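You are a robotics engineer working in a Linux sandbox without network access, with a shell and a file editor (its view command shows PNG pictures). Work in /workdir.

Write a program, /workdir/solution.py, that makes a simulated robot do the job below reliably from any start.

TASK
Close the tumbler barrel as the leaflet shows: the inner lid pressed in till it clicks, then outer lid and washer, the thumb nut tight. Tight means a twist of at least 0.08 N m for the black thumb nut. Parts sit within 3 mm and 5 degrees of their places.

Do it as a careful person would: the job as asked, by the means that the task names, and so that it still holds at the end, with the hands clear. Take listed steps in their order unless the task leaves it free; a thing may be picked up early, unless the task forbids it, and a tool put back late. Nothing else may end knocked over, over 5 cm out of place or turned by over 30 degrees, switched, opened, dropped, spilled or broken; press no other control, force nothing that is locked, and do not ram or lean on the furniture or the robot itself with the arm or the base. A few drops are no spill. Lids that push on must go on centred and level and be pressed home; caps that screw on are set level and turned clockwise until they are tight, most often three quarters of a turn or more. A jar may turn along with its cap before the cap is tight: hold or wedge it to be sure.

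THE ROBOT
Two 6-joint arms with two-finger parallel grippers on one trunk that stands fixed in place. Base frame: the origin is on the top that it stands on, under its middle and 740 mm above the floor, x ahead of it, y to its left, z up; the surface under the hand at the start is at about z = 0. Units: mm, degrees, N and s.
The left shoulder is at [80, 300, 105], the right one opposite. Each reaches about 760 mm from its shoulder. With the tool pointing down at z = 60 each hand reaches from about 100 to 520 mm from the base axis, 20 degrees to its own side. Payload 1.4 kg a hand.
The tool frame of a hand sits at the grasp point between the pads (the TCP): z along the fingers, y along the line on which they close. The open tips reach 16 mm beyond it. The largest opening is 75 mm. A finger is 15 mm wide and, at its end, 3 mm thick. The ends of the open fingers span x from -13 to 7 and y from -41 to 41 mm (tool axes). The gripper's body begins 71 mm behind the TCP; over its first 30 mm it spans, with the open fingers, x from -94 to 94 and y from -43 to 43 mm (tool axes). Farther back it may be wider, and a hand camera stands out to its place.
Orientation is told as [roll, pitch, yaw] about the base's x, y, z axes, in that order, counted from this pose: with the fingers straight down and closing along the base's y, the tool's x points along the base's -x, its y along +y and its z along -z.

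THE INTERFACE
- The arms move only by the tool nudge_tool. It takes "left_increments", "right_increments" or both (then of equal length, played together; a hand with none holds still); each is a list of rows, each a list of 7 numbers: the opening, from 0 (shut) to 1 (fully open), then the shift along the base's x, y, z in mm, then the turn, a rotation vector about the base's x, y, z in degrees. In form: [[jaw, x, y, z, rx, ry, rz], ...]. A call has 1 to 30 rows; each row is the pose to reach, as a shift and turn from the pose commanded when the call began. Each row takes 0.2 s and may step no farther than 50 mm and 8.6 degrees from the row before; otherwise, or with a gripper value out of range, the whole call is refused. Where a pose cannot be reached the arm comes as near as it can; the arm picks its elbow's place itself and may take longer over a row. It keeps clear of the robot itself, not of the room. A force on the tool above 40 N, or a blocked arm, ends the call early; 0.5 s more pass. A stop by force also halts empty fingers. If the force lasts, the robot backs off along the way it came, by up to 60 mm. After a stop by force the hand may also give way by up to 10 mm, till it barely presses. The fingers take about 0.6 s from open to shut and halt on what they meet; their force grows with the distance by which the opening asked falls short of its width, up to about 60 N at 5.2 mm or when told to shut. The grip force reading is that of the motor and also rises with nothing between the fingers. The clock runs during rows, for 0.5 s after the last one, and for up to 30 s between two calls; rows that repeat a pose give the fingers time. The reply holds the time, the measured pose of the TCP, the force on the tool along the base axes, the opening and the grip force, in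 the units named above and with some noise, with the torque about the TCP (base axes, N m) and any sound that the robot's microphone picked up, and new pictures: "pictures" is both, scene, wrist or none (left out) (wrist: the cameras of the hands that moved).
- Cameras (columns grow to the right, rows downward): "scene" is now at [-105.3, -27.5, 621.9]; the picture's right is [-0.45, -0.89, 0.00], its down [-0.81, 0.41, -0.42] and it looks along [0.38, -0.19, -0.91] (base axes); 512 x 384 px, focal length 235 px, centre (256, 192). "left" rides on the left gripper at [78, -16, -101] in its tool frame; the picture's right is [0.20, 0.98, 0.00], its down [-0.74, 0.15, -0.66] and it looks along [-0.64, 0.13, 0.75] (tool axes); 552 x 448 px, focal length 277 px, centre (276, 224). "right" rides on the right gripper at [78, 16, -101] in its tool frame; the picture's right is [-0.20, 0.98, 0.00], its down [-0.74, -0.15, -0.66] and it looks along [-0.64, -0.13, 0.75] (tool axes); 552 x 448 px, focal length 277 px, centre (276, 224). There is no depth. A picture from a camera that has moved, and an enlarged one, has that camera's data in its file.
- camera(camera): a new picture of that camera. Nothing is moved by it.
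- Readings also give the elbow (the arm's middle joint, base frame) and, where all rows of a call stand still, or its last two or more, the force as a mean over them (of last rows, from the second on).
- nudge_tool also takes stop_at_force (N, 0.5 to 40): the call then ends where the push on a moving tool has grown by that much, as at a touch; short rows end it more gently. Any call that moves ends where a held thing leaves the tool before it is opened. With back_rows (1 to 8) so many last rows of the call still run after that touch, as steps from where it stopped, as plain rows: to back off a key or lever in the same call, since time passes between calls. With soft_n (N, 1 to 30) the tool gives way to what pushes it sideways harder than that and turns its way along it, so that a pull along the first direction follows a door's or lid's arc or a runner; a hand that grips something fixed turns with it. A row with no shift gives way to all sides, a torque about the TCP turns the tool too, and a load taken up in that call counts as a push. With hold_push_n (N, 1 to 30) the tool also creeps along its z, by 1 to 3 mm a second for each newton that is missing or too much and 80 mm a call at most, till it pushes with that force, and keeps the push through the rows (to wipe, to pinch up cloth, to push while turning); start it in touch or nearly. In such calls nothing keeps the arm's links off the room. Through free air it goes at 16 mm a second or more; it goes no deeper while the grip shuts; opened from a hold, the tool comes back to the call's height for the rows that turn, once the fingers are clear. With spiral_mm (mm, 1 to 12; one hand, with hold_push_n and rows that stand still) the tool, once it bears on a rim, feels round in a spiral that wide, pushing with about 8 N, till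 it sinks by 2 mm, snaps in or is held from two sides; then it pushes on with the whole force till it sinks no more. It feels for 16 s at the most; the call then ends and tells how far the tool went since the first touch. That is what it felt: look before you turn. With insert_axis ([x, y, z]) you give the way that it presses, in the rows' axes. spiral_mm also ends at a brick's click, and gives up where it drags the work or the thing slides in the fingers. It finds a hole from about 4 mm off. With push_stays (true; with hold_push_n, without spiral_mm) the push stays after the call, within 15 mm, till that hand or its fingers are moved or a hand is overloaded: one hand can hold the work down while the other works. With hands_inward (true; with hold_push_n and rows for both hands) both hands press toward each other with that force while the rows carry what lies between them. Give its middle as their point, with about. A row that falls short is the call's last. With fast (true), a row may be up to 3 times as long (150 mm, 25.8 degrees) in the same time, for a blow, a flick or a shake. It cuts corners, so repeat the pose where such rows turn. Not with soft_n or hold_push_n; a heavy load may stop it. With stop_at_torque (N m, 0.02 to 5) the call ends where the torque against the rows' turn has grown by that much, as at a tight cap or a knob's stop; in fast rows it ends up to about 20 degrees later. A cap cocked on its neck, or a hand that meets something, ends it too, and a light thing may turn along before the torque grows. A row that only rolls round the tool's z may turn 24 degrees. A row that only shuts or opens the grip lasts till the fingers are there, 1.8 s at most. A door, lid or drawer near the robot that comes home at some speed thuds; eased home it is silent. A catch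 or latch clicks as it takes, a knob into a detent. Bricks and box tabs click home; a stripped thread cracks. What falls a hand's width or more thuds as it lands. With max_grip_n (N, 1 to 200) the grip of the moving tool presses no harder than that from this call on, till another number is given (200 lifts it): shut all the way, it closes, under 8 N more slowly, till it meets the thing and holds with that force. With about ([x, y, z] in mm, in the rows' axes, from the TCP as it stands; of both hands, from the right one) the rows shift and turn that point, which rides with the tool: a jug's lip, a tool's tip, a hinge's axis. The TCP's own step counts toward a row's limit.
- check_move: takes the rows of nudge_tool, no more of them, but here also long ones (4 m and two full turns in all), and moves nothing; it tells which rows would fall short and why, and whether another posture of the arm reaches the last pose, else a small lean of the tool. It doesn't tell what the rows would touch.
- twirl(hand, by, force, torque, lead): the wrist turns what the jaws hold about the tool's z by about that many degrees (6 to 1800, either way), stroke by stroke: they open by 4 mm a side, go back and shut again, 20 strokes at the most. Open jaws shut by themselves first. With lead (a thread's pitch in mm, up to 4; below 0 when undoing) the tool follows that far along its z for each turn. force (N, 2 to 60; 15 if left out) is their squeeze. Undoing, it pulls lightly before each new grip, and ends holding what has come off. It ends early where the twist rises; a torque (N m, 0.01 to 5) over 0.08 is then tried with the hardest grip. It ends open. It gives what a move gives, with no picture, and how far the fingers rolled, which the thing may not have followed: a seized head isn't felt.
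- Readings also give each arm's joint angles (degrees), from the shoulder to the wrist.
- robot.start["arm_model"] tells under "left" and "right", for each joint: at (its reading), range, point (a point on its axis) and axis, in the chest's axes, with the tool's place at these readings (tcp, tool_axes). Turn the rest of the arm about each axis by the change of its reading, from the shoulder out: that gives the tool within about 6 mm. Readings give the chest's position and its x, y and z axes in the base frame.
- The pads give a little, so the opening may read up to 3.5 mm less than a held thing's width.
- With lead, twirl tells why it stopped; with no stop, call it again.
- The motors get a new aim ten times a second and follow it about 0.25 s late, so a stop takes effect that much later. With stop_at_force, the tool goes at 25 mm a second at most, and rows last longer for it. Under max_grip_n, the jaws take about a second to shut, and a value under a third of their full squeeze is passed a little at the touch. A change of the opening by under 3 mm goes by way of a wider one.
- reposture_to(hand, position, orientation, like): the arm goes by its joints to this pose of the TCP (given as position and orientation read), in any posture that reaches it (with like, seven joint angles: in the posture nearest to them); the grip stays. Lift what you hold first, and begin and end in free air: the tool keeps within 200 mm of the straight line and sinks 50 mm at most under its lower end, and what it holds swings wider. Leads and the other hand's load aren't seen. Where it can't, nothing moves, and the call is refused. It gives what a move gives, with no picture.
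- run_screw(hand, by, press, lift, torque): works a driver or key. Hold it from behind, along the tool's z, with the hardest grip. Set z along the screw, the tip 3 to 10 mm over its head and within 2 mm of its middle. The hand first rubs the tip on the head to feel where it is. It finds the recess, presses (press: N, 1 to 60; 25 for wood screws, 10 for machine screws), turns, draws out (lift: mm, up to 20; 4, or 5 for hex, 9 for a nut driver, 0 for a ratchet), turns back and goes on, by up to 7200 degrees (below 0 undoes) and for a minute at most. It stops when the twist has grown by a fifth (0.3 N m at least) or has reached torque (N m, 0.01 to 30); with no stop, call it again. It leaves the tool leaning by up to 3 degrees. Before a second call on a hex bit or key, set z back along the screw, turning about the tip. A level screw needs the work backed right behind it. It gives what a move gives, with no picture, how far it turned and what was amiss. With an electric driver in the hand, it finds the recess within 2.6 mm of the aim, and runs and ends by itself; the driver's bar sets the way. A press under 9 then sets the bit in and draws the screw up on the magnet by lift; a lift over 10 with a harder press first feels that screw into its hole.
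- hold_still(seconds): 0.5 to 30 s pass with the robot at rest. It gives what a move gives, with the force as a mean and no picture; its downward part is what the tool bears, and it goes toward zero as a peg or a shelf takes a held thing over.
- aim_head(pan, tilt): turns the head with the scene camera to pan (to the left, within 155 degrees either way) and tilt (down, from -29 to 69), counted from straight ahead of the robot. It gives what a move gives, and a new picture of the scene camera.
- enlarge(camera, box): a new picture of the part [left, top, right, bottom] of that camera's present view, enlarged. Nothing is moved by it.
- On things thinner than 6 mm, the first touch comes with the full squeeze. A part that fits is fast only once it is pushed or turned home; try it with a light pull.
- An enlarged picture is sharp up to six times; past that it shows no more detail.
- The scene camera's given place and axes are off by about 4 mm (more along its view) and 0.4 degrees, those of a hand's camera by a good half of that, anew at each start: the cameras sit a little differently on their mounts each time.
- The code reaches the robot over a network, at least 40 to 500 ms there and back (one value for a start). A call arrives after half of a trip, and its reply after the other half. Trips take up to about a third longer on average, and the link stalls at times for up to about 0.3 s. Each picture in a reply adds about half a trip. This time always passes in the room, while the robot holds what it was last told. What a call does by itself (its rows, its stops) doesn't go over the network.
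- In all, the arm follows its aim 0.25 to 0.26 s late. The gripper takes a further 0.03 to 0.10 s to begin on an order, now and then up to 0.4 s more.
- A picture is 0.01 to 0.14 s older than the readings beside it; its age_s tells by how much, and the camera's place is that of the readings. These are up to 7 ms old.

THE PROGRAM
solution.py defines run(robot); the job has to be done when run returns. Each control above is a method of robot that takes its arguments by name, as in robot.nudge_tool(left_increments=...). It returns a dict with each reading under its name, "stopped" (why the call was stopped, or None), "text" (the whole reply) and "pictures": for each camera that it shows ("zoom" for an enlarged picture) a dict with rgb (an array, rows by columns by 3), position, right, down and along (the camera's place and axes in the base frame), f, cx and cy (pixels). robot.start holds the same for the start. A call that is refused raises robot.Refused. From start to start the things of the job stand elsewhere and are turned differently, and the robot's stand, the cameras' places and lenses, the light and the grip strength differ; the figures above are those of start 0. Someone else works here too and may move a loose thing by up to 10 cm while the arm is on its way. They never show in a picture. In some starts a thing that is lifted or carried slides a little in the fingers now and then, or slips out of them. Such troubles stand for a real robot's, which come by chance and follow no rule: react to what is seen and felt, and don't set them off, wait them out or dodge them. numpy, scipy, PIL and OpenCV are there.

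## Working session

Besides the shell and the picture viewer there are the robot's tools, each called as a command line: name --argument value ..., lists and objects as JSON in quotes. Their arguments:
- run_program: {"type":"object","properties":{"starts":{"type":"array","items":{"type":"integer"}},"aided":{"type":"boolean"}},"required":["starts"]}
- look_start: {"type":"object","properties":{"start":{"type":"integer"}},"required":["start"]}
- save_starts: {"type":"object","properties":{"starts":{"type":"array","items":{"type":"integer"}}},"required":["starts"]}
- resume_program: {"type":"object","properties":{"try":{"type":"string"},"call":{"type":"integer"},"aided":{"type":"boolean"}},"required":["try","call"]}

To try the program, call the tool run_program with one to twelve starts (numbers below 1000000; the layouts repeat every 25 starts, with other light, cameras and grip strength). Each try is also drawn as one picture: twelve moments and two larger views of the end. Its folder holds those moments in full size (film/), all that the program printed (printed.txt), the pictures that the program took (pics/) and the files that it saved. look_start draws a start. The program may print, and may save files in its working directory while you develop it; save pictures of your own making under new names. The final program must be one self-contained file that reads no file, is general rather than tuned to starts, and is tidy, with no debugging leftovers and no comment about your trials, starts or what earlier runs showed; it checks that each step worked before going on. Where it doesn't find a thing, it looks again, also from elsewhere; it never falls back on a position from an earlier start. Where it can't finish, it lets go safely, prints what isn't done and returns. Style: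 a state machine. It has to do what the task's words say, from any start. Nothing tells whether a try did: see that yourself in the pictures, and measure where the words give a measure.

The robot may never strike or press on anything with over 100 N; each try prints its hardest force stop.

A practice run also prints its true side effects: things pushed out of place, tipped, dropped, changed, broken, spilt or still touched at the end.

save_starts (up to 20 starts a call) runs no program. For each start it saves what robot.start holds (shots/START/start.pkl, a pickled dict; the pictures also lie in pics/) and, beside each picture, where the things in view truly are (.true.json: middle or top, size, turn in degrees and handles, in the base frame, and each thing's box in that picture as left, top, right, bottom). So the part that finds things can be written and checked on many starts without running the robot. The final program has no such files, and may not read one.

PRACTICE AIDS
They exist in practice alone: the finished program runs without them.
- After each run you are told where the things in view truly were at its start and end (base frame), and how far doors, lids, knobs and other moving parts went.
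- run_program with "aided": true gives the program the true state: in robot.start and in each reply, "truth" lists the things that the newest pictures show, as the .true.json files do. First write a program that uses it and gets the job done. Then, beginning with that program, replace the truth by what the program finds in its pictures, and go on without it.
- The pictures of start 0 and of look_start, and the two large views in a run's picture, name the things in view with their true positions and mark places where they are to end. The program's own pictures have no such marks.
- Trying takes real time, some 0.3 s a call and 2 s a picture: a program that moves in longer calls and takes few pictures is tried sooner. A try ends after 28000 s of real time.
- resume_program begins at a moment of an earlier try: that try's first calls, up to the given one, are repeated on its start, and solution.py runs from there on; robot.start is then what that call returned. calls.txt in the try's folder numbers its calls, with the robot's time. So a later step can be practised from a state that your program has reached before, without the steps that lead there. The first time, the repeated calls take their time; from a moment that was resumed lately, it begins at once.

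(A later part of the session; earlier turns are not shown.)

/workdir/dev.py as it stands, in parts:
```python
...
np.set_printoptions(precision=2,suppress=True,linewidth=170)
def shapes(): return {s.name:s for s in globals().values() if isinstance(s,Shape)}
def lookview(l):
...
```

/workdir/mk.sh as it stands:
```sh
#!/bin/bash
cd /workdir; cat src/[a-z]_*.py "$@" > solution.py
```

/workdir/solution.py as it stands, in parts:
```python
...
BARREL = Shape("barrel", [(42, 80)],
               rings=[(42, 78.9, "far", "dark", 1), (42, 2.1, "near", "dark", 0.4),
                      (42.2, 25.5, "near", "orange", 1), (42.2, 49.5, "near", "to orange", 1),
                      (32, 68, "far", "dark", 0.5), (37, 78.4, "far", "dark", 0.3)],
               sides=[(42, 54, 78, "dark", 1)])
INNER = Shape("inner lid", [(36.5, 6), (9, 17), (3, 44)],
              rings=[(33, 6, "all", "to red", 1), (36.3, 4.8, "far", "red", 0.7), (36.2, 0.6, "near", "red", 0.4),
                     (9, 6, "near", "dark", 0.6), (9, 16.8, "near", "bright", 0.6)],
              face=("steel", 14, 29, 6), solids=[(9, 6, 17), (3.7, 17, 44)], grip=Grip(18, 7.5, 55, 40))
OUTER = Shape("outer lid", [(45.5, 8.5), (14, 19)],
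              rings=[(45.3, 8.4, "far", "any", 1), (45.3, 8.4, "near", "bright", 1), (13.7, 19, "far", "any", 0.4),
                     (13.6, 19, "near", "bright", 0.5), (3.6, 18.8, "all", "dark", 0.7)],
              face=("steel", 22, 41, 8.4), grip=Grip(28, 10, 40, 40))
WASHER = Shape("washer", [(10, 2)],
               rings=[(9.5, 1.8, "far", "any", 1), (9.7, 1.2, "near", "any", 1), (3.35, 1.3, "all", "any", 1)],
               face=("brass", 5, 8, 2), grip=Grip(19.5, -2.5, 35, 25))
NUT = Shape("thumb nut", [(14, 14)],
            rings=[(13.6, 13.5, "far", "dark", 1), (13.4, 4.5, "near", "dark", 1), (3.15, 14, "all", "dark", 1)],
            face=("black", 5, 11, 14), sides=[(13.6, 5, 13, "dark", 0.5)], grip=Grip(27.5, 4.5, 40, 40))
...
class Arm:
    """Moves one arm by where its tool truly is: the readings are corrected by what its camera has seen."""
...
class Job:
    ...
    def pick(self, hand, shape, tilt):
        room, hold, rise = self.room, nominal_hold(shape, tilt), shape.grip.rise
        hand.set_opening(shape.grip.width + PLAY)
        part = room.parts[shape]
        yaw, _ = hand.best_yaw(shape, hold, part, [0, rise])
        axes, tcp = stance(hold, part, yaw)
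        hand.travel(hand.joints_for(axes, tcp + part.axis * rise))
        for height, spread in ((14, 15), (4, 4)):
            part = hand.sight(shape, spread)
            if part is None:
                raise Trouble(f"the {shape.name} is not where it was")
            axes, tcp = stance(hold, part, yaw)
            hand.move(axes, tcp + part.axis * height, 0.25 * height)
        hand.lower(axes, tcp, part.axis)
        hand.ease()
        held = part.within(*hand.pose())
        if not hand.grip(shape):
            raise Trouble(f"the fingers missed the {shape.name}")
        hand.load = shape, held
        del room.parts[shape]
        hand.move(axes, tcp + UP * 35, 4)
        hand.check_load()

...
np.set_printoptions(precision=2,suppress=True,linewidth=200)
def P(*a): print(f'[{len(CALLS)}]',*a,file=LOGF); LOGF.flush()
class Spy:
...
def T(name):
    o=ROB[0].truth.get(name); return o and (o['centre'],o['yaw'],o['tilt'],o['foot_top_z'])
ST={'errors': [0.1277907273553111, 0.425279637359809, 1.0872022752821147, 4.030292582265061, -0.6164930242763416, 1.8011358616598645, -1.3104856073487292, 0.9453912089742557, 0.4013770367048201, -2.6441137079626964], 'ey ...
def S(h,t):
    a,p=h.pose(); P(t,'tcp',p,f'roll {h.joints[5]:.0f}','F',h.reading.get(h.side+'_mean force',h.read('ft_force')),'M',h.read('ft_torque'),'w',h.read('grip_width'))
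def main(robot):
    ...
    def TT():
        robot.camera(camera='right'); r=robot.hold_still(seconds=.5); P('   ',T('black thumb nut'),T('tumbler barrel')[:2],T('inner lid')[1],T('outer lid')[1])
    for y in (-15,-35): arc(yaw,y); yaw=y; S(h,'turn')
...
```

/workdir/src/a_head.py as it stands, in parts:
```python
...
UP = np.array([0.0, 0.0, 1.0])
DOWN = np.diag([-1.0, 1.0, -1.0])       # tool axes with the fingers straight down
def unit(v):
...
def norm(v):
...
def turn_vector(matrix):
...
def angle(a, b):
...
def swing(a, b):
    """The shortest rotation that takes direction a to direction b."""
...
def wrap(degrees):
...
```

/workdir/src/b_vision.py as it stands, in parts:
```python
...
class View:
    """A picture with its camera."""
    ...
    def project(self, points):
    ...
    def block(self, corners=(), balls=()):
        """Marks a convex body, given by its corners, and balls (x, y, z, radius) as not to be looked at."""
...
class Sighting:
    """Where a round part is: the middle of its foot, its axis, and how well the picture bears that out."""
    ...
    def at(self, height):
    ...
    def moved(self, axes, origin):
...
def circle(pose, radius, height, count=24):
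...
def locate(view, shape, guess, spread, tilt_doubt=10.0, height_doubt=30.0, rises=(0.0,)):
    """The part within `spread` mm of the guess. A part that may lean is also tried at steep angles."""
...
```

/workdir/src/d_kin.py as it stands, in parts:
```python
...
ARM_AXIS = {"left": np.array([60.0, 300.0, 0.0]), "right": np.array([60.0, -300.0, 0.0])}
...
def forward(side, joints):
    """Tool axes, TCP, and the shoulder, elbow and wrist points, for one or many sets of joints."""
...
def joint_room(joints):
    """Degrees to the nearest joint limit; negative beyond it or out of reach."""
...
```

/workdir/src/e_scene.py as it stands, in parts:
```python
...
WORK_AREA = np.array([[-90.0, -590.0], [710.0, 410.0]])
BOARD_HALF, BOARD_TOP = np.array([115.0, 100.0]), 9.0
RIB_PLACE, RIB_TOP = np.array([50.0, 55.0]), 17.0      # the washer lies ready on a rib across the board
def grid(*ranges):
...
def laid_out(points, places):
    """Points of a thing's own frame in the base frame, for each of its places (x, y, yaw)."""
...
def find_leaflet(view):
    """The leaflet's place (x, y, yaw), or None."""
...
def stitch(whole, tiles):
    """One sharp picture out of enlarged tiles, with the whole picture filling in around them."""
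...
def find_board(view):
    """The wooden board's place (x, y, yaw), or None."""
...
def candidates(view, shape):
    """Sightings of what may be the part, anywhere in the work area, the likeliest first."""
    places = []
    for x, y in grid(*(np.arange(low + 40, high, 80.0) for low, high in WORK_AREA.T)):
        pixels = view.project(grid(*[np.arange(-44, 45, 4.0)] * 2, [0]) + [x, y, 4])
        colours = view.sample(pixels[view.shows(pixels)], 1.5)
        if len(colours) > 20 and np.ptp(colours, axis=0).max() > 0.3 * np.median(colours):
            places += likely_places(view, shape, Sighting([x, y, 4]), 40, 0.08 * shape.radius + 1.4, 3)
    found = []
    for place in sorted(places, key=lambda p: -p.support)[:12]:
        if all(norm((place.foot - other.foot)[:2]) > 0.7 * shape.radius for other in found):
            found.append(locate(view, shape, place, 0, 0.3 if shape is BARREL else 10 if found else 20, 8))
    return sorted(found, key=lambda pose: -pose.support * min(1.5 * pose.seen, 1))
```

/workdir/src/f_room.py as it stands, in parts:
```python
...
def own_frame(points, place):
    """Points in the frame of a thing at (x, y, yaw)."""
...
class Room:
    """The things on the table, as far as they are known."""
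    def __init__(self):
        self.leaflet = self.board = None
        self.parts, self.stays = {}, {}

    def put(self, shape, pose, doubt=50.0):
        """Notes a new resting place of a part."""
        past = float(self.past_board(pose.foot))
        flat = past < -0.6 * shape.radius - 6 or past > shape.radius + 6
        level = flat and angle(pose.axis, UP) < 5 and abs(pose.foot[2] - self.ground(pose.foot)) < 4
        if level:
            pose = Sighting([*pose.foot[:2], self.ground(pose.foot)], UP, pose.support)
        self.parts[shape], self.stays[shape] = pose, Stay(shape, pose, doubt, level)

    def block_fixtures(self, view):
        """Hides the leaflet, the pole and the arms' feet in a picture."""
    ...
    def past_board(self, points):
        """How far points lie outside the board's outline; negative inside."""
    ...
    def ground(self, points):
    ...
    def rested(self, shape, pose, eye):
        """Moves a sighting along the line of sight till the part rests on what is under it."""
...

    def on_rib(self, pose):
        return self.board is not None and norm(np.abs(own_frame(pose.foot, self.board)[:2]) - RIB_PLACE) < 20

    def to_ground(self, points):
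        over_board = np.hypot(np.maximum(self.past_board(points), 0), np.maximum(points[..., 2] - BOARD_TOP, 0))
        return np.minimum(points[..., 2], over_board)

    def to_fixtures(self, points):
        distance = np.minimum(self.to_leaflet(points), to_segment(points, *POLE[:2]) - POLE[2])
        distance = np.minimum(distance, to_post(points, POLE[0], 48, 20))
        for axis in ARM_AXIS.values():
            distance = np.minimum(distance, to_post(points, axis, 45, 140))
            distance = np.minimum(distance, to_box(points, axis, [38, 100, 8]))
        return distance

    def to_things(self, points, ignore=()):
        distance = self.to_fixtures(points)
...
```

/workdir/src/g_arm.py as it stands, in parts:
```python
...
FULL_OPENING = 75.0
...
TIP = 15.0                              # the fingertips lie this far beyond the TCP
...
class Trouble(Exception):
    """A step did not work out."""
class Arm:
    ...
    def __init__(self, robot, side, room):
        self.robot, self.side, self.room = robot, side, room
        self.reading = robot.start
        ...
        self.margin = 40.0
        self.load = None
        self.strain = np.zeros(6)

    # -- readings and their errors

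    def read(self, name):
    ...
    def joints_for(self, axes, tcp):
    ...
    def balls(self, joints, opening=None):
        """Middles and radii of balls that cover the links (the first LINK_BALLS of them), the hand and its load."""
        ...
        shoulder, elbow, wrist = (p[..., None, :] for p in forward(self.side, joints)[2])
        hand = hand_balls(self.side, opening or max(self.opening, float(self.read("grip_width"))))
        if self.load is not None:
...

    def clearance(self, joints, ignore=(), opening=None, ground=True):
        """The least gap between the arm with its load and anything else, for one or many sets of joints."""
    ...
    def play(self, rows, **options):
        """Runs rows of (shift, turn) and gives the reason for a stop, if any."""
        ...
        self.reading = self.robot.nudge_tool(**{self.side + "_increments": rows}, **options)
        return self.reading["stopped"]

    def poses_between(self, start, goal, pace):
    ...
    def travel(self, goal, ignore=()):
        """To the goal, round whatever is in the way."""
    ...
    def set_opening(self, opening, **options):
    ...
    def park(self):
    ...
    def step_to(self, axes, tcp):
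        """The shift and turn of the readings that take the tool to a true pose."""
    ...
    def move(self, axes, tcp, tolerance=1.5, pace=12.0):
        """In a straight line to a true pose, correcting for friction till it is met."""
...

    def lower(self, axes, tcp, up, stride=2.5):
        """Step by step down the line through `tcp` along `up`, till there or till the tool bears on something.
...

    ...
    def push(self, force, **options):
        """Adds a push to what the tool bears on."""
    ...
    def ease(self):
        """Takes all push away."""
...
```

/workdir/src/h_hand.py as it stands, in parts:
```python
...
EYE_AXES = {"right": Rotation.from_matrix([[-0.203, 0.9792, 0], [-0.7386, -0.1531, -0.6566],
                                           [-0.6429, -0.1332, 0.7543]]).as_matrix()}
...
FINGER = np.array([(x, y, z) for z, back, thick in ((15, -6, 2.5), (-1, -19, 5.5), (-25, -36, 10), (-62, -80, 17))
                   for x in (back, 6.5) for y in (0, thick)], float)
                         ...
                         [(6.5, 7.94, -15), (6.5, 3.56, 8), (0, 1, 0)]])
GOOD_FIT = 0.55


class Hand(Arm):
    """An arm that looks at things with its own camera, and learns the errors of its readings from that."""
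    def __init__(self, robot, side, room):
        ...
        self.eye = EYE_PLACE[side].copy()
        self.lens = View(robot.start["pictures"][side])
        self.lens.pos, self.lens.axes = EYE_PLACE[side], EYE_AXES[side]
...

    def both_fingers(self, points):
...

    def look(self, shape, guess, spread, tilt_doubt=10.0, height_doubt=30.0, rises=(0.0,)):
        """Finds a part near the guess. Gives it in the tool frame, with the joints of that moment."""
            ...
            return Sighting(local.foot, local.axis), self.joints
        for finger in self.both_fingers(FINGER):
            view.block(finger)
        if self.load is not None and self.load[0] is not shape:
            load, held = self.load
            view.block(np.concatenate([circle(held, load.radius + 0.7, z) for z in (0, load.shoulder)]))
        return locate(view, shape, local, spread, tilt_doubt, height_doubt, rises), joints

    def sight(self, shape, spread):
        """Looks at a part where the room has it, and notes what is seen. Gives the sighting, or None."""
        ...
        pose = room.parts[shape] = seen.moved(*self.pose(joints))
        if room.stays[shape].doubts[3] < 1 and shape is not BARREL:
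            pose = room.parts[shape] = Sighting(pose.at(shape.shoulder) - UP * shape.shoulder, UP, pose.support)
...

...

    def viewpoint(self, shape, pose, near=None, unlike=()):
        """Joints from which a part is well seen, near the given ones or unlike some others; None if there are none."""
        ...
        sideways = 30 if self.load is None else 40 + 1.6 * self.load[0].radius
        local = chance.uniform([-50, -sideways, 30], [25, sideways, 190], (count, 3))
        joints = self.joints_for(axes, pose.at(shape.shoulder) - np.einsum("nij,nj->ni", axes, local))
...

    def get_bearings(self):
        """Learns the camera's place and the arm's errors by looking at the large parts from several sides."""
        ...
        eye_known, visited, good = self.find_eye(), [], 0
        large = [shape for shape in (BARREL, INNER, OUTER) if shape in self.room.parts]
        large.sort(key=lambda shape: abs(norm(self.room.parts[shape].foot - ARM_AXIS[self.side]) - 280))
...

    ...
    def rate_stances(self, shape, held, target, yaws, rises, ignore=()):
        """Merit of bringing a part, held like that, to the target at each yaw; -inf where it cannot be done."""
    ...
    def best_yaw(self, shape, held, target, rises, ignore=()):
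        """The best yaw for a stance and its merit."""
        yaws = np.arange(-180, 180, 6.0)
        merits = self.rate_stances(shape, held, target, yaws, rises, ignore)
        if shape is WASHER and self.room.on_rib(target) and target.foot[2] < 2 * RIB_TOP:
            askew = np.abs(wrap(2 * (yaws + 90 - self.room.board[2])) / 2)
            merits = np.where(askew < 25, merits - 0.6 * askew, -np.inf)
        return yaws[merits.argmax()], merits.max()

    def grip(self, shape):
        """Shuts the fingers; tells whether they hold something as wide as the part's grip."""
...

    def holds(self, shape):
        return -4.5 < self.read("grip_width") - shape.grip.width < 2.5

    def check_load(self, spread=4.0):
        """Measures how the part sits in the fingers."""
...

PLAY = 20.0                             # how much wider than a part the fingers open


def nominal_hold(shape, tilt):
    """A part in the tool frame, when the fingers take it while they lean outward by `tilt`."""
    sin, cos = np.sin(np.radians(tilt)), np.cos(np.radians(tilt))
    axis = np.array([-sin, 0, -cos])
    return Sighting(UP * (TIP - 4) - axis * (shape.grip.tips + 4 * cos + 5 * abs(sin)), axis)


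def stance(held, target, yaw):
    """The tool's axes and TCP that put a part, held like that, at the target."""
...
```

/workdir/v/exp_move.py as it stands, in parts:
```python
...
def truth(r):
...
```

```bash
cd /workdir && python3 - <<'EOF'
def sub(f,a,b,n=1):
    s=open(f).read(); assert a in s,(f,a); open(f,'w').write(s.replace(a,b) if n==0 else s.replace(a,b,n))
sub('src/e_scene.py','0.3 if shape is BARREL else 10 if found else 20','0.3 if shape.grip is None else 10 if found else 20')
f='src/f_room.py'
sub(f,'''        self.parts, self.stays = {}, {}
''','''        self.parts, self.stays = {}, {}
        self.barrel = BARREL            # its shape with what has been put on it

    def rebuild(self, shape):
        """Notes that a part has become one with the barrel."""
        self.parts[shape], self.stays[shape] = self.parts.pop(self.barrel), self.stays.pop(self.barrel)
        self.barrel = shape

    def on_barrel(self, pose):
        barrel = self.parts.get(self.barrel)
        return barrel is not None and pose.foot[2] > 50 and norm((pose.foot - barrel.foot)[:2]) < 55
''')
sub(f,'''    def on_rib(self, pose):
        return self.board is not None and norm(np.abs(own_frame(pose.foot, self.board)[:2]) - RIB_PLACE) < 20
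''','''    def on_rib(self, pose):
        return (self.board is not None and pose.foot[2] < 2 * RIB_TOP
                and norm(np.abs(own_frame(pose.foot, self.board)[:2]) - RIB_PLACE) < 20)

    def free_spots(self, shape):
        """Flat places between the things on the table where a part can be set down."""
        corners = [*ARM_AXIS.values(), *(part.foot for part in self.parts.values() if part.foot[2] < 50)]
        corners += list(laid_out(grid(*np.outer(BOARD_HALF, [-1, 1]), [0]), self.board[None])[0])
        table = cv2.convexHull(np.array(corners, np.float32)[:, :2].copy())
        spots = grid(*(np.arange(low, high, 25.0) for low, high in WORK_AREA.T), [0])
        spots[:, 2] = self.ground(spots)
        to_rib = np.linalg.norm(np.abs(own_frame(spots, self.board)[:, :2]) - RIB_PLACE, axis=1)
        free = (np.abs(self.past_board(spots)) > shape.radius + 10) & (self.to_things(spots, (shape,)) > shape.radius + 35)
        free &= (to_rib > shape.radius + 25) | (self.past_board(spots) > 0)
        return [spot for spot in spots[free] if cv2.pointPolygonTest(table, (spot[0], spot[1]), True) > shape.radius]
''')
f='src/g_arm.py'
sub(f,'''        self.strain = np.zeros(6)

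''','''        self.strain = np.zeros(6)
        self.heard = ""

''')
sub(f,'''        return self.reading["stopped"]
''','''        self.heard += str(self.reading.get("heard") or "")
        return self.reading["stopped"]
''')
sub(f,'''    def lower(self,''','''    def rise(self, height, up=UP):
        """Straight up by about that much, or as far as the arm reaches."""
        axes, tcp = self.pose()
        heights = np.arange(0.0, height + 0.1, height / 12)
        within = joint_room(self.joints_for(axes[None].repeat(13, 0), tcp + np.outer(heights, up))) > -1
        self.move(axes, tcp + up * heights[max(np.r_[within, False].argmin() - 1, 0)], 3)

    def lower(self,''')
f='src/h_hand.py'
sub(f,'''if room.stays[shape].doubts[3] < 1 and shape is not BARREL:''','''if room.stays[shape].doubts[3] < 1:''')
sub(f,'for shape in (BARREL, INNER, OUTER) if','for shape in (self.room.barrel, INNER, OUTER) if')
sub(f,'''    def viewpoint(self, shape, pose, near=None, unlike=()):''','''    def overview(self):
        """The camera's whole picture in the base frame, with the fingers and the load hidden."""
        view = View(self.robot.camera(camera=self.side)["pictures"][self.side])
        view.pos, view.axes = self.eye, EYE_AXES[self.side]
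        self.hide_hand(view)
        view.block(grid([-90, 5], [-45, 45], [-62, -80]))
        axes, tcp = self.pose()
        view.pos, view.axes = tcp + axes @ view.pos, view.axes @ axes.T
        return view

    def viewpoint(self, shape, pose, near=None, unlike=(), lowest=30):''')
sub(f,'[-50, -sideways, 30]','[-50, -sideways, lowest]')
sub(f,'''        for finger in self.both_fingers(FINGER):
            view.block(finger)
        if self.load is not None and self.load[0] is not shape:
            load, held = self.load
            view.block(np.concatenate([circle(held, load.radius + 0.7, z) for z in (0, load.shoulder)]))
        return locate''','''        self.hide_hand(view, shape)
        return locate''')
sub(f,'''    def look(self,''','''    def hide_hand(self, view, spare=None):
        for finger in self.both_fingers(FINGER):
            view.block(finger)
        if self.load is not None and self.load[0] is not spare:
            load, held = self.load
            view.block(np.concatenate([circle(held, load.radius + 0.7, z) for z in (0, load.shoulder)]))

    def look(self,''')
sub(f,'''        if shape is WASHER and self.room.on_rib(target) and target.foot[2] < 2 * RIB_TOP:''','''        if shape is WASHER and self.room.on_rib(target):''')
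sub(f,'''    def grip(self, shape):''','''    def wheel(self, held, target, start, end, **options):
        """Turns the tool about a part's axis from one yaw to another."""
        yaws = np.r_[np.linspace(start, end, int(abs(end - start) / 7.5) + 2), end]
        axes, tcp, _ = forward(self.side, self.joints_for(*stance(held, target, yaws)))
        return self.play(np.hstack([tcp[1:] - tcp[0], turn_vector(axes[1:] @ axes[0].T)]), **options)

    def feel_for_hole(self, up):
        """Lets the tool search in a spiral for the place where its load sinks."""
        self.ease()
        axes, tcp = self.pose()
        self.play([np.zeros(6)] * 2, hold_push_n=6, spiral_mm=5,
                  insert_axis=unit(self.step_to(axes, tcp - up)[:3]).tolist())

    def grip(self, shape):''')
sub(f,'''def nominal_hold(shape, tilt):
    """A part in the tool frame, when the fingers take it while they lean outward by `tilt`."""''','''def nominal_hold(shape, tilt=0, flat=False):
    """A part in the tool frame, when the fingers take it while they lean outward by `tilt`.
    They cannot reach below a part that lies flat."""''')
sub(f,'''    return Sighting(UP * (TIP - 4) - axis * (shape.grip.tips + 4''','''    tips = max(shape.grip.tips, 0.3) if flat else shape.grip.tips
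    return Sighting(UP * (TIP - 4) - axis * (tips + 4''')
sub(f,'''def stance(held''','''def yaw_of(held, target, axes):
    """The yaw of the stance that is nearest to these tool axes."""
    about_up = swing(target.axis, UP) @ axes @ DOWN @ swing(UP, DOWN @ held.axis)
    return float(np.degrees(np.arctan2(about_up[1, 0], about_up[0, 0])))


def stance(held''')
EOF
cat > src/i_job.py <<'EOF'


# ---------------------------------------------------------------- the job

STEPS = {INNER: "the inner lid pressed in", OUTER: "the outer lid put on", WASHER: "the washer put on",
         NUT: "the thumb nut tightened"}
HOVER = {INNER: 100.0, OUTER: 124.0, WASHER: 132.0, NUT: 136.0}     # of the part's foot, for the last look
HEAD_POSES = ((-15, 60), (-40, 52), (10, 66))
TILTS = (0, 12, -12, 20, -20, 28, 36)
MOST_TROUBLES = 10
TIGHT = 0.2                             # N m
YAWS = np.arange(-180, 180, 6.0)


class Job:
    """A state machine. Each state is a method that does one step, checks it, and gives the next state."""

    def __init__(self, robot):
        self.robot, self.room = robot, Room()
        self.hands = [Hand(robot, side, self.room) for side in ARM_AXIS]
        self.hand = self.hands[1]
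        self.todo = list(STEPS)
        self.tilt, self.yaw, self.aside = 0, 0.0, None
        self.dropped = self.threaded = False
        self.surveys = self.troubles = 0

    @property
    def part(self):
        return self.todo[0]

    def seat(self, shape=None):
        barrel = self.room.parts[self.room.barrel]
        return Sighting(barrel.at(SEAT[shape or self.part]), barrel.axis)

    def run(self):
        state = self.survey
        while state is not None:
            try:
                state = state()
            except (Trouble, self.robot.Refused) as trouble:
                print(f"Trouble: {trouble}")
                self.troubles += 1
                state = (self.recover if self.troubles < MOST_TROUBLES else
                         self.give_up if self.troubles < MOST_TROUBLES + 3 else None)
        print("Not done: " + ", ".join(STEPS[part] for part in self.todo) if self.todo else "The barrel is closed.")

    # -- finding things

    def head_views(self, pan, tilt):
        """The head camera's whole picture, and a sharp one of the work area."""
        whole = self.robot.aim_head(pan=pan, tilt=tilt)["pictures"]["scene"]
        view = View(whole)
        pixels = np.clip(view.project(grid([-70, 300, 660], [-550, 340], [0])), 0, view.size)
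        tile = np.ceil((np.ptp(pixels, axis=0) / view.size).max() * view.size[0] / 8) * np.array([4, 3])
        corner = np.clip(np.rint((pixels.min(0) + pixels.max(0)) / 2 - tile), 0, view.size - 2 * tile)
        boxes = [[int(x) for x in (*(corner + tile * k), *(corner + tile * (k + 1)))] for k in grid([0, 1], [0, 1])]
        return view, stitch(whole, [self.robot.enlarge(camera="scene", box=box)["pictures"]["zoom"] for box in boxes])

    def hide_robot(self, view):
        self.room.block_fixtures(view)
        for hand in self.hands:
            view.block(balls=np.column_stack(hand.balls(hand.joints)))
        return view

    def wanted(self):
        """What should be on the table, the large things first."""
        held = self.part if self.hand.load is not None or self.threaded else None
        return [self.room.barrel] + [part for part in (INNER, OUTER, NUT, WASHER) if part in self.todo and part is not held]

    def missing(self):
        return [shape for shape in self.wanted() if shape not in self.room.parts]

    def spot_parts(self, view, shapes, closer):
        """Finds the parts in a picture of the table. `closer` gives a second opinion on a doubtful one."""
        room = self.room
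        for shape in self.wanted():
            if shape in shapes:
                for pose in [p for p in candidates(view, shape) if room.to_fixtures(p.at(10)) > 0][:3]:
                    if pose.support < 0.72 or pose.seen < 0.8:
                        pose = closer(shape, pose)
                    if pose.support > GOOD_FIT and pose.seen > 0.5:
                        pose, old = room.rested(shape, pose, view.pos), room.parts.get(shape)
                        if old is None or norm(old.foot - pose.foot) > 12:
                            room.put(shape, pose, 3.0)
                        break
            if shape in room.parts:
                view.block(np.concatenate([circle(room.parts[shape], r + 2, z) for r, top in shape.bulk for z in (0, top)]))

    def survey(self):
        """With both arms drawn back, the head looks for everything on the table."""
        room = self.room
        if room.leaflet is None:
            room.leaflet = find_leaflet(View(self.robot.aim_head(pan=-10 * self.troubles, tilt=55)["pictures"]["scene"]))
        if room.leaflet is None:
            raise Trouble("the leaflet is not seen")
        for hand in self.hands:
            hand.park()

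        def closer(shape, pose):
            box = whole.box(pose.at(shape.shoulder / 2), shape.radius + 35)
            if box is None:
                return pose
            close = self.hide_robot(View(self.robot.enlarge(camera="scene", box=box)["pictures"]["zoom"]))
            return locate(close, shape, pose, 25, 20 if shape.grip else 0.3, 8)

        shapes = [shape for shape in self.wanted() if shape not in room.parts or not room.on_barrel(room.parts[shape])]
        for pan, tilt in HEAD_POSES:
            whole, view = self.head_views(pan, tilt)
            self.hide_robot(view)
            if room.board is None:
                room.board = find_board(view)
            self.spot_parts(view, shapes, closer)
            shapes = self.missing()
            if not shapes and room.board is not None:
                break
        if room.board is None:
            raise Trouble("the board is not seen")
        return self.proceed

    def proceed(self):
        if self.room.barrel in self.missing() or self.part in self.missing():
            return self.sweep
        return self.screw if self.threaded else self.carry if self.hand.load is not None else self.choose

    def sweep(self):
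        """What the head does not see, the hands' cameras look for all over the table."""
        room = self.room
        for hand in [self.hand] + [hand for hand in self.hands if hand is not self.hand and self.hand.load is None]:
            self.use(hand)
            for x, y in grid([40, 230, 420], [-450, -280, -110, 60, 230]):
                joints = hand.viewpoint(OUTER, Sighting([x, y, 0]), lowest=120)
                if joints is not None:
                    hand.travel(joints)
                    view = hand.overview()
                    room.block_fixtures(view)
                    self.spot_parts(view, self.missing(), lambda shape, pose: hand.find(shape, pose, 10))
                    if self.proceed() != self.sweep:
                        return self.proceed
        raise Trouble(f"the {self.missing()[0].name} is nowhere to be seen")

    def search_barrel(self):
        """Looks whether a part that has left the fingers lies on the barrel."""
        hand, room, shape = self.hand, self.room, self.part
        self.dropped = False
        hand.set_opening(FULL_OPENING)
        joints = hand.viewpoint(room.barrel, room.parts[room.barrel], lowest=60)
        if joints is not None:
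            hand.travel(joints)
            barrel = room.parts[room.barrel]
            for height, spread in ((SEAT[shape], 6), (ENTRY[shape], 8), (82, 45)):
                pose = hand.find(shape, Sighting(barrel.at(height)), spread, 20)
                if pose.support > GOOD_FIT and pose.seen > 0.55 and room.on_barrel(pose):
                    room.put(shape, pose)
                    return self.choose
        return self.survey

    # -- bringing a part to the barrel

    def use(self, hand):
        if hand is not self.hand:
            self.hand.park()
            self.hand = hand
        if not hand.ready and hand.load is None:
            hand.get_bearings()

    def hold_for(self, pose, tilt):
        return nominal_hold(self.part, tilt, flat=not self.room.on_rib(pose))

    def take_merit(self, hand, pose, tilt):
        ignore = (self.room.barrel,) if self.room.on_barrel(pose) else ()
        return hand.best_yaw(self.part, self.hold_for(pose, tilt), pose, [0, self.part.grip.rise], ignore)

    def fit_merits(self, hand, held):
        """The merit of each yaw for putting the part on the barrel."""
        rises = [0, HOVER[self.part] - SEAT[self.part]]
        merits = hand.rate_stances(self.part, held, self.seat(), YAWS, rises, (self.room.barrel,))
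        if self.part is NUT:
            merits = np.min([np.roll(merits, k) for k in range(-4, 5)], 0)
        return merits

    def choose(self):
        """Chooses the hand and its lean. A part that no hand can both take upright and fit is first set aside."""
        shape, pose = self.part, self.room.parts[self.part]
        fits = {hand: self.fit_merits(hand, nominal_hold(shape)).max() + 10 * hand.ready for hand in self.hands}
        takes = {(hand, tilt): self.take_merit(hand, pose, tilt)[1] + 10 * hand.ready - 0.5 * abs(tilt)
                 for hand in self.hands for tilt in TILTS}
        hand = max(self.hands, key=lambda h: fits[h] + takes[h, 0])
        self.tilt, self.aside = 0, None
        if not np.isfinite(fits[hand] + takes[hand, 0]):
            fitter, (hand, self.tilt) = max(fits, key=fits.get), max(takes, key=takes.get)
            if not np.isfinite(fits[fitter] + takes[hand, self.tilt]):
                raise Trouble(f"the {shape.name} cannot be brought to the barrel")
            self.aside = self.spot_for(hand, self.hold_for(pose, self.tilt), fitter)
        if not hand.ready:
            self.use(hand)
            return self.choose
        self.use(hand)
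        return self.pick

    def spot_for(self, hand, held, fitter):
        """A free place where one hand can set the part down and the other, or the same, take it upright."""
        def merit(spot):
            return (hand.best_yaw(self.part, held, spot, [0, 35])[1] + self.take_merit(fitter, spot, 0)[1]
                    - 0.02 * norm(spot.foot - self.seat().foot) + spot.foot[2])

        spots = [Sighting(spot) for spot in self.room.free_spots(self.part)
                 if 160 < norm(spot - ARM_AXIS[fitter.side]) < 480 and 160 < norm(spot - ARM_AXIS[hand.side]) < 540]
        spot = max(spots[::len(spots) // 60 + 1], key=merit, default=None)
        if spot is None or not np.isfinite(merit(spot)):
            raise Trouble(f"there is no place to set the {self.part.name} down")
        return spot

    def pick(self):
        hand, room, shape = self.hand, self.room, self.part
        hand.set_opening(shape.grip.width + PLAY)
        pose = room.parts[shape]
        hold, (yaw, _) = self.hold_for(pose, self.tilt), self.take_merit(hand, pose, self.tilt)
        axes, tcp = stance(hold, pose, yaw)
        hand.travel(hand.joints_for(axes, tcp + pose.axis * shape.grip.rise))
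        for height, spread in ((14, 15), (4, 4)):
            before, pose = pose, hand.sight(shape, spread)
            if pose is None:
                del room.parts[shape]
                raise Trouble(f"the {shape.name} is not where it was")
            if norm(pose.foot - before.foot) > 12 or angle(pose.axis, before.axis) > 8:
                return self.choose
            axes, tcp = stance(hold, pose, yaw)
            hand.move(axes, tcp + pose.axis * height, 0.25 * height)
        if hand.lower(axes, tcp, pose.axis) > 4.5:
            raise Trouble(f"the fingers do not get down beside the {shape.name}")
        hand.ease()
        held = pose.within(*hand.pose())
        if not hand.grip(shape):
            raise Trouble(f"the fingers missed the {shape.name}")
        hand.load = shape, held
        del room.parts[shape]
        hand.rise(max(STUD_TOP + 10 - pose.foot[2], 20) if room.on_barrel(pose) else 35)
        hand.check_load()
        return self.carry

    def set_aside(self):
        hand, shape = self.hand, self.part
        spot, self.aside = self.aside, None
        yaw, _ = hand.best_yaw(shape, hand.load[1], spot, [0, 35])
        hand.travel(hand.joints_for(*stance(hand.load[1], Sighting(spot.at(35)), yaw)))
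        axes, tcp = stance(hand.check_load(), spot, yaw)
        hand.move(axes, tcp + UP * 10, 2)
        hand.lower(axes, tcp - UP * 8, UP)
        self.room.put(shape, hand.release())
        hand.rise(shape.grip.rise)
        return self.choose if self.troubles < MOST_TROUBLES else self.give_up

    def carry(self):
        """Takes the part to where the barrel is seen beside it, and then over the barrel."""
        hand, room, shape = self.hand, self.room, self.part
        for look_first in (True, False):
            held = hand.load[1]
            merits = self.fit_merits(hand, held)
            if self.aside is None and not np.isfinite(merits.max()):
                self.aside = self.spot_for(hand, held, max(self.hands, key=lambda h: self.fit_merits(h, nominal_hold(shape)).max()))
            if self.aside is not None:
                return self.set_aside
            self.yaw, seat = YAWS[merits.argmax()], self.seat()
            hover = hand.joints_for(*stance(held, Sighting(seat.at(HOVER[shape] - SEAT[shape]), seat.axis), self.yaw))
            beside = hand.viewpoint(room.barrel, room.parts[room.barrel], near=hover) if look_first else None
            hand.travel(hover if beside is None else beside)
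            hand.check_load()
            if beside is not None and hand.sight(room.barrel, 15) is None:
                del room.parts[room.barrel]
                raise Trouble("the barrel is not where it was")
        return self.insert

    def aim(self):
        """The held part's seat, from a last look past it: at the stud's tip where that shows, else at the barrel."""
        hand, shape, stack = self.hand, self.part, self.room.barrel
        barrel = self.room.parts[stack]
        small = shape in (WASHER, NUT)
        pose = hand.find(stack, barrel, 3, *((2, 10) if small else (0.1, 0.1)))
        if pose.support < 0.4 or norm(pose.at(80) - barrel.at(80)) > 8:
            raise Trouble("the barrel is not under the hand")
        top = pose.at(80) + barrel.axis * (STUD_TOP - 80)
        if small:
            tip = hand.find(STUD_TIP, Sighting(top, barrel.axis), 2.5, 0.1, 0.01)
            top = tip.foot if tip.support > GOOD_FIT else top
        return Sighting(top - barrel.axis * (STUD_TOP - SEAT[shape]), barrel.axis)

    def insert(self):
        """Lowers the part into the barrel or over the stud, and feels for the way in if it meets an edge."""
        hand, shape = self.hand, self.part
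        seat, entry = self.aim(), ENTRY[shape] - SEAT[shape]
        axes, tcp = stance(hand.load[1], seat, self.yaw)
        hand.move(axes, tcp + seat.axis * (entry + 5), 0.5)
        left = hand.lower(axes, tcp - seat.axis * 5, seat.axis) - 5
        if left > entry - 5:
            hand.feel_for_hole(seat.axis)
            now = hand.pose()[1]
            tcp = now - seat.axis * ((now - tcp) @ seat.axis)
            left = hand.lower(axes, tcp - seat.axis * 5, seat.axis) - 5
        if left > entry - 5:
            raise Trouble(f"the {shape.name} does not go in")
        self.threaded = shape is NUT
        return self.press if shape is INNER else self.screw if shape is NUT else self.let_go

    def press(self):
        """Presses the inner lid ever harder till it clicks."""
        hand = self.hand
        hand.heard = ""
        for _ in range(10):
            hand.push(-self.seat().axis * 3.5)
            if "snap" in hand.heard or "click" in hand.heard:
                return self.let_go
        raise Trouble("the inner lid does not click")

    def let_go(self):
        self.hand.release()
        self.hand.rise(142 - self.hand.pose()[1][2])
        return self.inspect

    def inspect(self):
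        """Looks whether the part sits where it belongs."""
        hand, room, shape = self.hand, self.room, self.part
        seat = self.seat()
        after = {INNER: WITH_INNER, OUTER: WITH_OUTER, WASHER: WITH_OUTER, NUT: CLOSED}[shape]
        barrel = hand.find(after, room.parts[room.barrel], 6)
        pose = hand.find(shape, Sighting(barrel.at(SEAT[shape]), seat.axis), 5)
        sideways = norm(np.cross(pose.foot - barrel.at(SEAT[shape]), seat.axis))
        if (pose.support < GOOD_FIT or sideways > 3.5 or abs((pose.foot - seat.foot) @ seat.axis) > 5
                or angle(pose.axis, seat.axis) > 7):
            self.dropped, self.threaded = True, False
            raise Trouble(f"the {shape.name} does not sit where it belongs")
        room.rebuild(after)
        self.todo.pop(0)
        self.threaded = False
        return self.proceed if self.todo else self.finish

    # -- the nut

    def screw(self):
        """Turns the nut clockwise, stroke by stroke and pressing on it, till it resists."""
        hand = self.hand
        hold = nominal_hold(NUT)
        nut = hand.release()
        for _ in range(16):
            merits = hand.rate_stances(NUT, hold, nut, YAWS, [0, 5], (self.room.barrel,))
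            yaw = yaw_of(hold, nut, hand.pose()[0])
            first, last = free_arc(merits, yaw)
            hand.wheel(hold, nut, yaw, first)
            seen = hand.find(NUT, nut, 3, 1, 2)
            nut = Sighting(seen.foot if seen.support > GOOD_FIT else nut.foot, self.seat().axis)
            hand.move(*stance(hold, nut, first), 0.7)
            if not hand.grip(NUT):
                raise Trouble("the fingers missed the nut")
            hand.push(-nut.axis * 8)
            stopped = hand.wheel(hold, nut, first, last, stop_at_torque=TIGHT)
            turned = wrap(first - yaw_of(hold, nut, hand.pose()[0]) - 90) + 90
            hand.ease()
            hand.set_opening(NUT.grip.width + 12)
            if stopped and turned < 30:
                return self.let_go
        raise Trouble("the nut does not get tight")

    # -- endings

    def finish(self):
        for hand in self.hands:
            hand.park()

    def recover(self):
        """Gets the hand into free air, and takes stock of what it holds."""
        hand = self.hand
        hand.ease()
        if hand.load is not None and not hand.holds(hand.load[0]):
            hand.load, self.dropped = None, True
        if hand.load is None and hand.opening < 1:
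            hand.set_opening(float(hand.read("grip_width")) + PLAY)
        if hand.clearance(hand.joints) < 15:
            hand.rise(45)
        return self.search_barrel if self.dropped and self.room.barrel in self.room.parts else self.survey

    def give_up(self):
        """Sets down what is in the hand, and draws the arms back."""
        self.recover()
        if self.hand.load is not None:
            self.aside = self.spot_for(self.hand, self.hand.load[1], self.hand)
            return self.set_aside
        return self.finish


def free_arc(merits, yaw):
    """The ends of the run of workable yaws around the given one: the anticlockwise end first."""
    def end(way):
        steps = yaw + way * np.arange(0, 240, 6.0)
        good = merits[np.rint((wrap(steps) + 180) / 6).astype(int) % len(merits)] > 15
        return steps[max(np.r_[good, False].argmin() - 1, 0)]

    first, last = end(1), end(-1)
    spare = max(first - last - 150, 0) / 2
    return first - spare, last + spare


def run(robot):
    Job(robot).run()
EOF
python3 - <<'EOF'
def sub(f,a,b,n=1):
    s=open(f).read(); assert a in s,(f,a); open(f,'w').write(s.replace(a,b) if n==0 else s.replace(a,b,n))
f='/workdir/src/h_hand.py'
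sub(f,'''    def sight(self,''','''    def find(self, shape, guess, *doubts):
        """Like look, but gives the part in the base frame."""
        seen, joints = self.look(shape, guess, *doubts)
        return seen.moved(*self.pose(joints))

    def sight(self,''')
sub(f,'''    def holds(self''','''    def release(self):
        """Takes the push off the load and opens the fingers; gives where the load is left."""
        self.ease()
        (shape, held), self.load = self.load, None
        pose = held.moved(*self.pose())
        self.set_opening(shape.grip.width + 14)
        return pose

    def holds(self''')
sub(f,'''        yaws = np.arange(-180, 180, 6.0)
        merits = self.rate_stances(shape, held, target, yaws, rises, ignore)''','''        merits = self.rate_stances(shape, held, target, YAWS, rises, ignore)''')
sub(f,'wrap(2 * (yaws + 90','wrap(2 * (YAWS + 90')
sub(f,'return yaws[merits.argmax()]','return YAWS[merits.argmax()]')
sub(f,'GOOD_FIT = 0.55\n','GOOD_FIT = 0.55\nYAWS = np.arange(-180, 180, 6.0)\nPLAY = 20.0                             # how much wider than a part the fingers open\n')
sub(f,'''PLAY = 20.0                             # how much wider than a part the fingers open


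def nom''','def nom')
f='/workdir/src/i_job.py'
sub(f,'YAWS = np.arange(-180, 180, 6.0)\n','')
sub(f,'''        if room.leaflet is None:
            room.leaflet = find_leaflet(View(self.robot.aim_head(pan=-10 * self.troubles, tilt=55)["pictures"]["scene"]))
''','''        if room.leaflet is None:
            reply = self.robot.aim_head(pan=20 - 10 * self.troubles, tilt=55) if self.troubles else self.robot.start
            room.leaflet = find_leaflet(View(reply["pictures"]["scene"]))
''')
sub(f,'self.surveys = self.troubles = 0','self.troubles = 0')
EOF
```

```text
(no output)
```

```bash
cd /workdir && cat > devtools.py <<'EOF'

import pickle,time,traceback,io,base64,zlib
LOGF=open('log.txt','w'); CALLS=[]; LOOKS=[]; ROB=[None]; SNAPS=[]; JOB=[None]; RESUME=None; HOOKS={}
np.set_printoptions(precision=2,suppress=True,linewidth=200)
def P(*a): print(f'[{len(CALLS)}]',*a,file=LOGF); LOGF.flush()
GN={id(v):k for k,v in list(globals().items()) if isinstance(v,Shape) or (isinstance(v,type) and v.__module__==View.__module__)}
class Spy:
    def __init__(s,robot): s._r=robot; s.start=robot.start; s.Refused=robot.Refused; s.truth={}; ROB[0]=s
    def __getattr__(s,n):
        if n.startswith('_'): raise AttributeError(n)
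        f=getattr(s._r,n)
        def g(**k):
            try: r=f(**k)
            except s.Refused as e:
                CALLS.append((n,k,{'refused':str(e)})); P('REFUSED',e); raise
            CALLS.append((n,k,{a:b for a,b in r.items() if a!='pictures'}))
            for o in r.get('truth') or []: s.truth[o['name']]=o
            if r.get('stopped'): P('STOP',r['stopped'][:200])
            if r.get('heard'): P('HEARD',r['heard'])
            if 'spiral_mm' in k: P('SPIRAL',r['text'][-400:].replace('\n',' | '))
            return r
        return g
_locate=locate
def locate(view,shape,guess,*a,**k):
    p=_locate(view,shape,guess,*a,**k)
    if view.size[0]<600 and a[0]>0:
        h=JOB[0] and JOB[0].hand
        LOOKS.append(dict(call=len(CALLS),name=GN[id(shape)],jpg=cv2.imencode('.png',view.rgb.astype(np.uint8))[1],pos=view.pos,axes=view.axes,f=view.f,centre=view.centre,blocked=np.packbits(view.blocked),guess=(guess.foot,guess.axis),args=a,fit=(p.foot,p.axis,p.support,p.seen),hand=h and (h.side,h.joints,*h.pose()),held=bool(h and h.load and h.load[0] is shape)))
        w=p.moved(*h.pose()).foot if view.pos[2]<0 else p.foot
        P(' look',len(LOOKS)-1,GN[id(shape)],'foot',p.foot,'off',p.foot-guess.foot,f'tilt {angle(p.axis,guess.axis):.1f} sup {p.support:.2f} seen {p.seen:.2f} at',w)
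    return p
def dump():
    pickle.dump(dict(calls=CALLS,looks=LOOKS,snaps=SNAPS),open('log.pkl','wb'))
def T(name):
    o=ROB[0].truth.get(name); return o and (o['centre'],o['yaw'],o['tilt'],o['foot_top_z'])
def S(h,t=''):
    a,p=h.pose(); P(t,'tcp',p,f'roll {h.joints[5]:.0f}','F',np.array(h.reading.get(h.side+'_mean force',h.read('ft_force'))),'M',h.read('ft_torque'),'w',h.read('grip_width'))
class Pk(pickle.Pickler):
    def persistent_id(s,o):
        if o is ROB[0]: return 'robot'
        if isinstance(o,dict) and 'pictures' in o: return 'reading'
        if isinstance(o,np.ndarray) and o.size>100000: return ('zeros',o.shape,str(o.dtype))
        return GN.get(id(o))
class Un(pickle.Unpickler):
    def persistent_load(s,k): return ROB[0] if k=='robot' else ROB[0].start if k=='reading' else np.zeros(k[1],k[2]) if isinstance(k,tuple) else globals()[k]
def snap(job):
    b=io.BytesIO(); Pk(b).dump(job); return base64.b64encode(zlib.compress(b.getvalue())).decode()
DEPTH=[0]
def logged(name):
    f=getattr(Job,name)
    def g(self):
        if not DEPTH[0]:
            SNAPS.append((len(CALLS),name,snap(self)))
            P('==',name,self.todo and self.part.name,self.hand.side,f"t={self.hand.reading['t']:.0f}")
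        DEPTH[0]+=1
        try:
            if name in HOOKS: HOOKS[name](self)
            r=f(self)
        except Trouble as e:
            P('TROUBLE',e); raise
        finally: DEPTH[0]-=1
        if name=='survey': P({s.name:p.foot.round(0).tolist() for s,p in self.room.parts.items()},self.room.board)
        if name=='choose': P('tilt',self.tilt,'aside',self.aside and self.aside.foot,'err',self.hand.errors)
        return r
    g.__name__=name; setattr(Job,name,g)
for n in 'survey sweep search_barrel choose pick set_aside carry insert press let_go inspect screw finish recover give_up'.split(): logged(n)
_lower=Arm.lower
def lower(s,*a,**k):
    r=_lower(s,*a,**k); S(s,f'lowered, left {r:.1f}'); return r
Arm.lower=lower
_wheel=Hand.wheel
def wheel(s,held,tg,a,b,**k):
    r=_wheel(s,held,tg,a,b,**k); S(s,f'wheel {a:.0f}>{b:.0f} at {yaw_of(held,tg,s.pose()[0]):.0f}')
    if k and s.robot.truth: P(T('black thumb nut'),T('tumbler barrel')[:2],T('inner lid')[1],T('outer lid')[1])
    return r
Hand.wheel=wheel
def run(robot):
    robot=Spy(robot)
    try:
        if RESUME:
            job=JOB[0]=Un(io.BytesIO(zlib.decompress(base64.b64decode(RESUME[1])))).load()
            r=robot.hold_still(seconds=0.5)
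            for h in job.hands: h.reading=r
            job.run(getattr(job,RESUME[0]))
        else:
            job=JOB[0]=Job(robot); job.run(job.survey)
    except Exception: P(traceback.format_exc()[-1200:]); print('EXC')
    dump()
EOF
python3 - <<'EOF'
def sub(f,a,b,n=1):
    s=open(f).read(); assert a in s,(f,a); open(f,'w').write(s.replace(a,b) if n==0 else s.replace(a,b,n))
f='/workdir/src/i_job.py'
sub(f,'''    def run(self):
        state = self.survey
''','''    def run(self, state):
''')
sub(f,'''    Job(robot).run()''','''    job = Job(robot)
    job.run(job.survey)''')
sub('/workdir/dev.py','def shapes(): return {s.name:s for s in globals().values() if isinstance(s,Shape)}','def shapes(): return {**{s.name:s for s in reversed(list(globals().values())) if isinstance(s,Shape)},**{k:s for k,s in globals().items() if isinstance(s,Shape)}}')
EOF
cat > mkres.py <<'EOF'
# mkres.py run call [extra.py]: solution.py resumes with the job's state at that call
import pickle,sys,subprocess
S=[s for s in pickle.load(open(f'runs/{sys.argv[1]}/log.pkl','rb'))['snaps'] if s[0]==int(sys.argv[2])][-1]
open('res.py','w').write(f'RESUME=({S[1]!r},{S[2]!r})\n'); print(S[:2],len(S[2]))
subprocess.run(['./mk.sh','devtools.py','res.py']+sys.argv[3:])
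EOF
cat > exp.py <<'EOF'

def extra(job):
    # more views of the stack for refining the shapes
    h=job.hand; room=job.room
    if not h.ready or h.load is not None or job.todo and job.part is INNER or getattr(job,'xt',None)==len(job.todo): return
    job.xt=len(job.todo); top=list(STEPS)[3-len(job.todo)]; B=room.parts[room.barrel]; seen=[]
    h.set_opening(75)
    for k in range(4):
        q=h.viewpoint(room.barrel,B,unlike=seen,lowest=30+25*k); seen.append(q); h.travel(q); P('EXTRA')
        b=h.find(room.barrel,B,8)
        if top in(WASHER,NUT): h.find(top,Sighting(b.at(SEAT[top]+4)),14)
HOOKS['choose']=extra; HOOKS['finish']=extra
EOF
./mk.sh devtools.py exp.py; python3 -c "
import ast;ast.parse(open('solution.py').read())"
```

```text
(no output)
```

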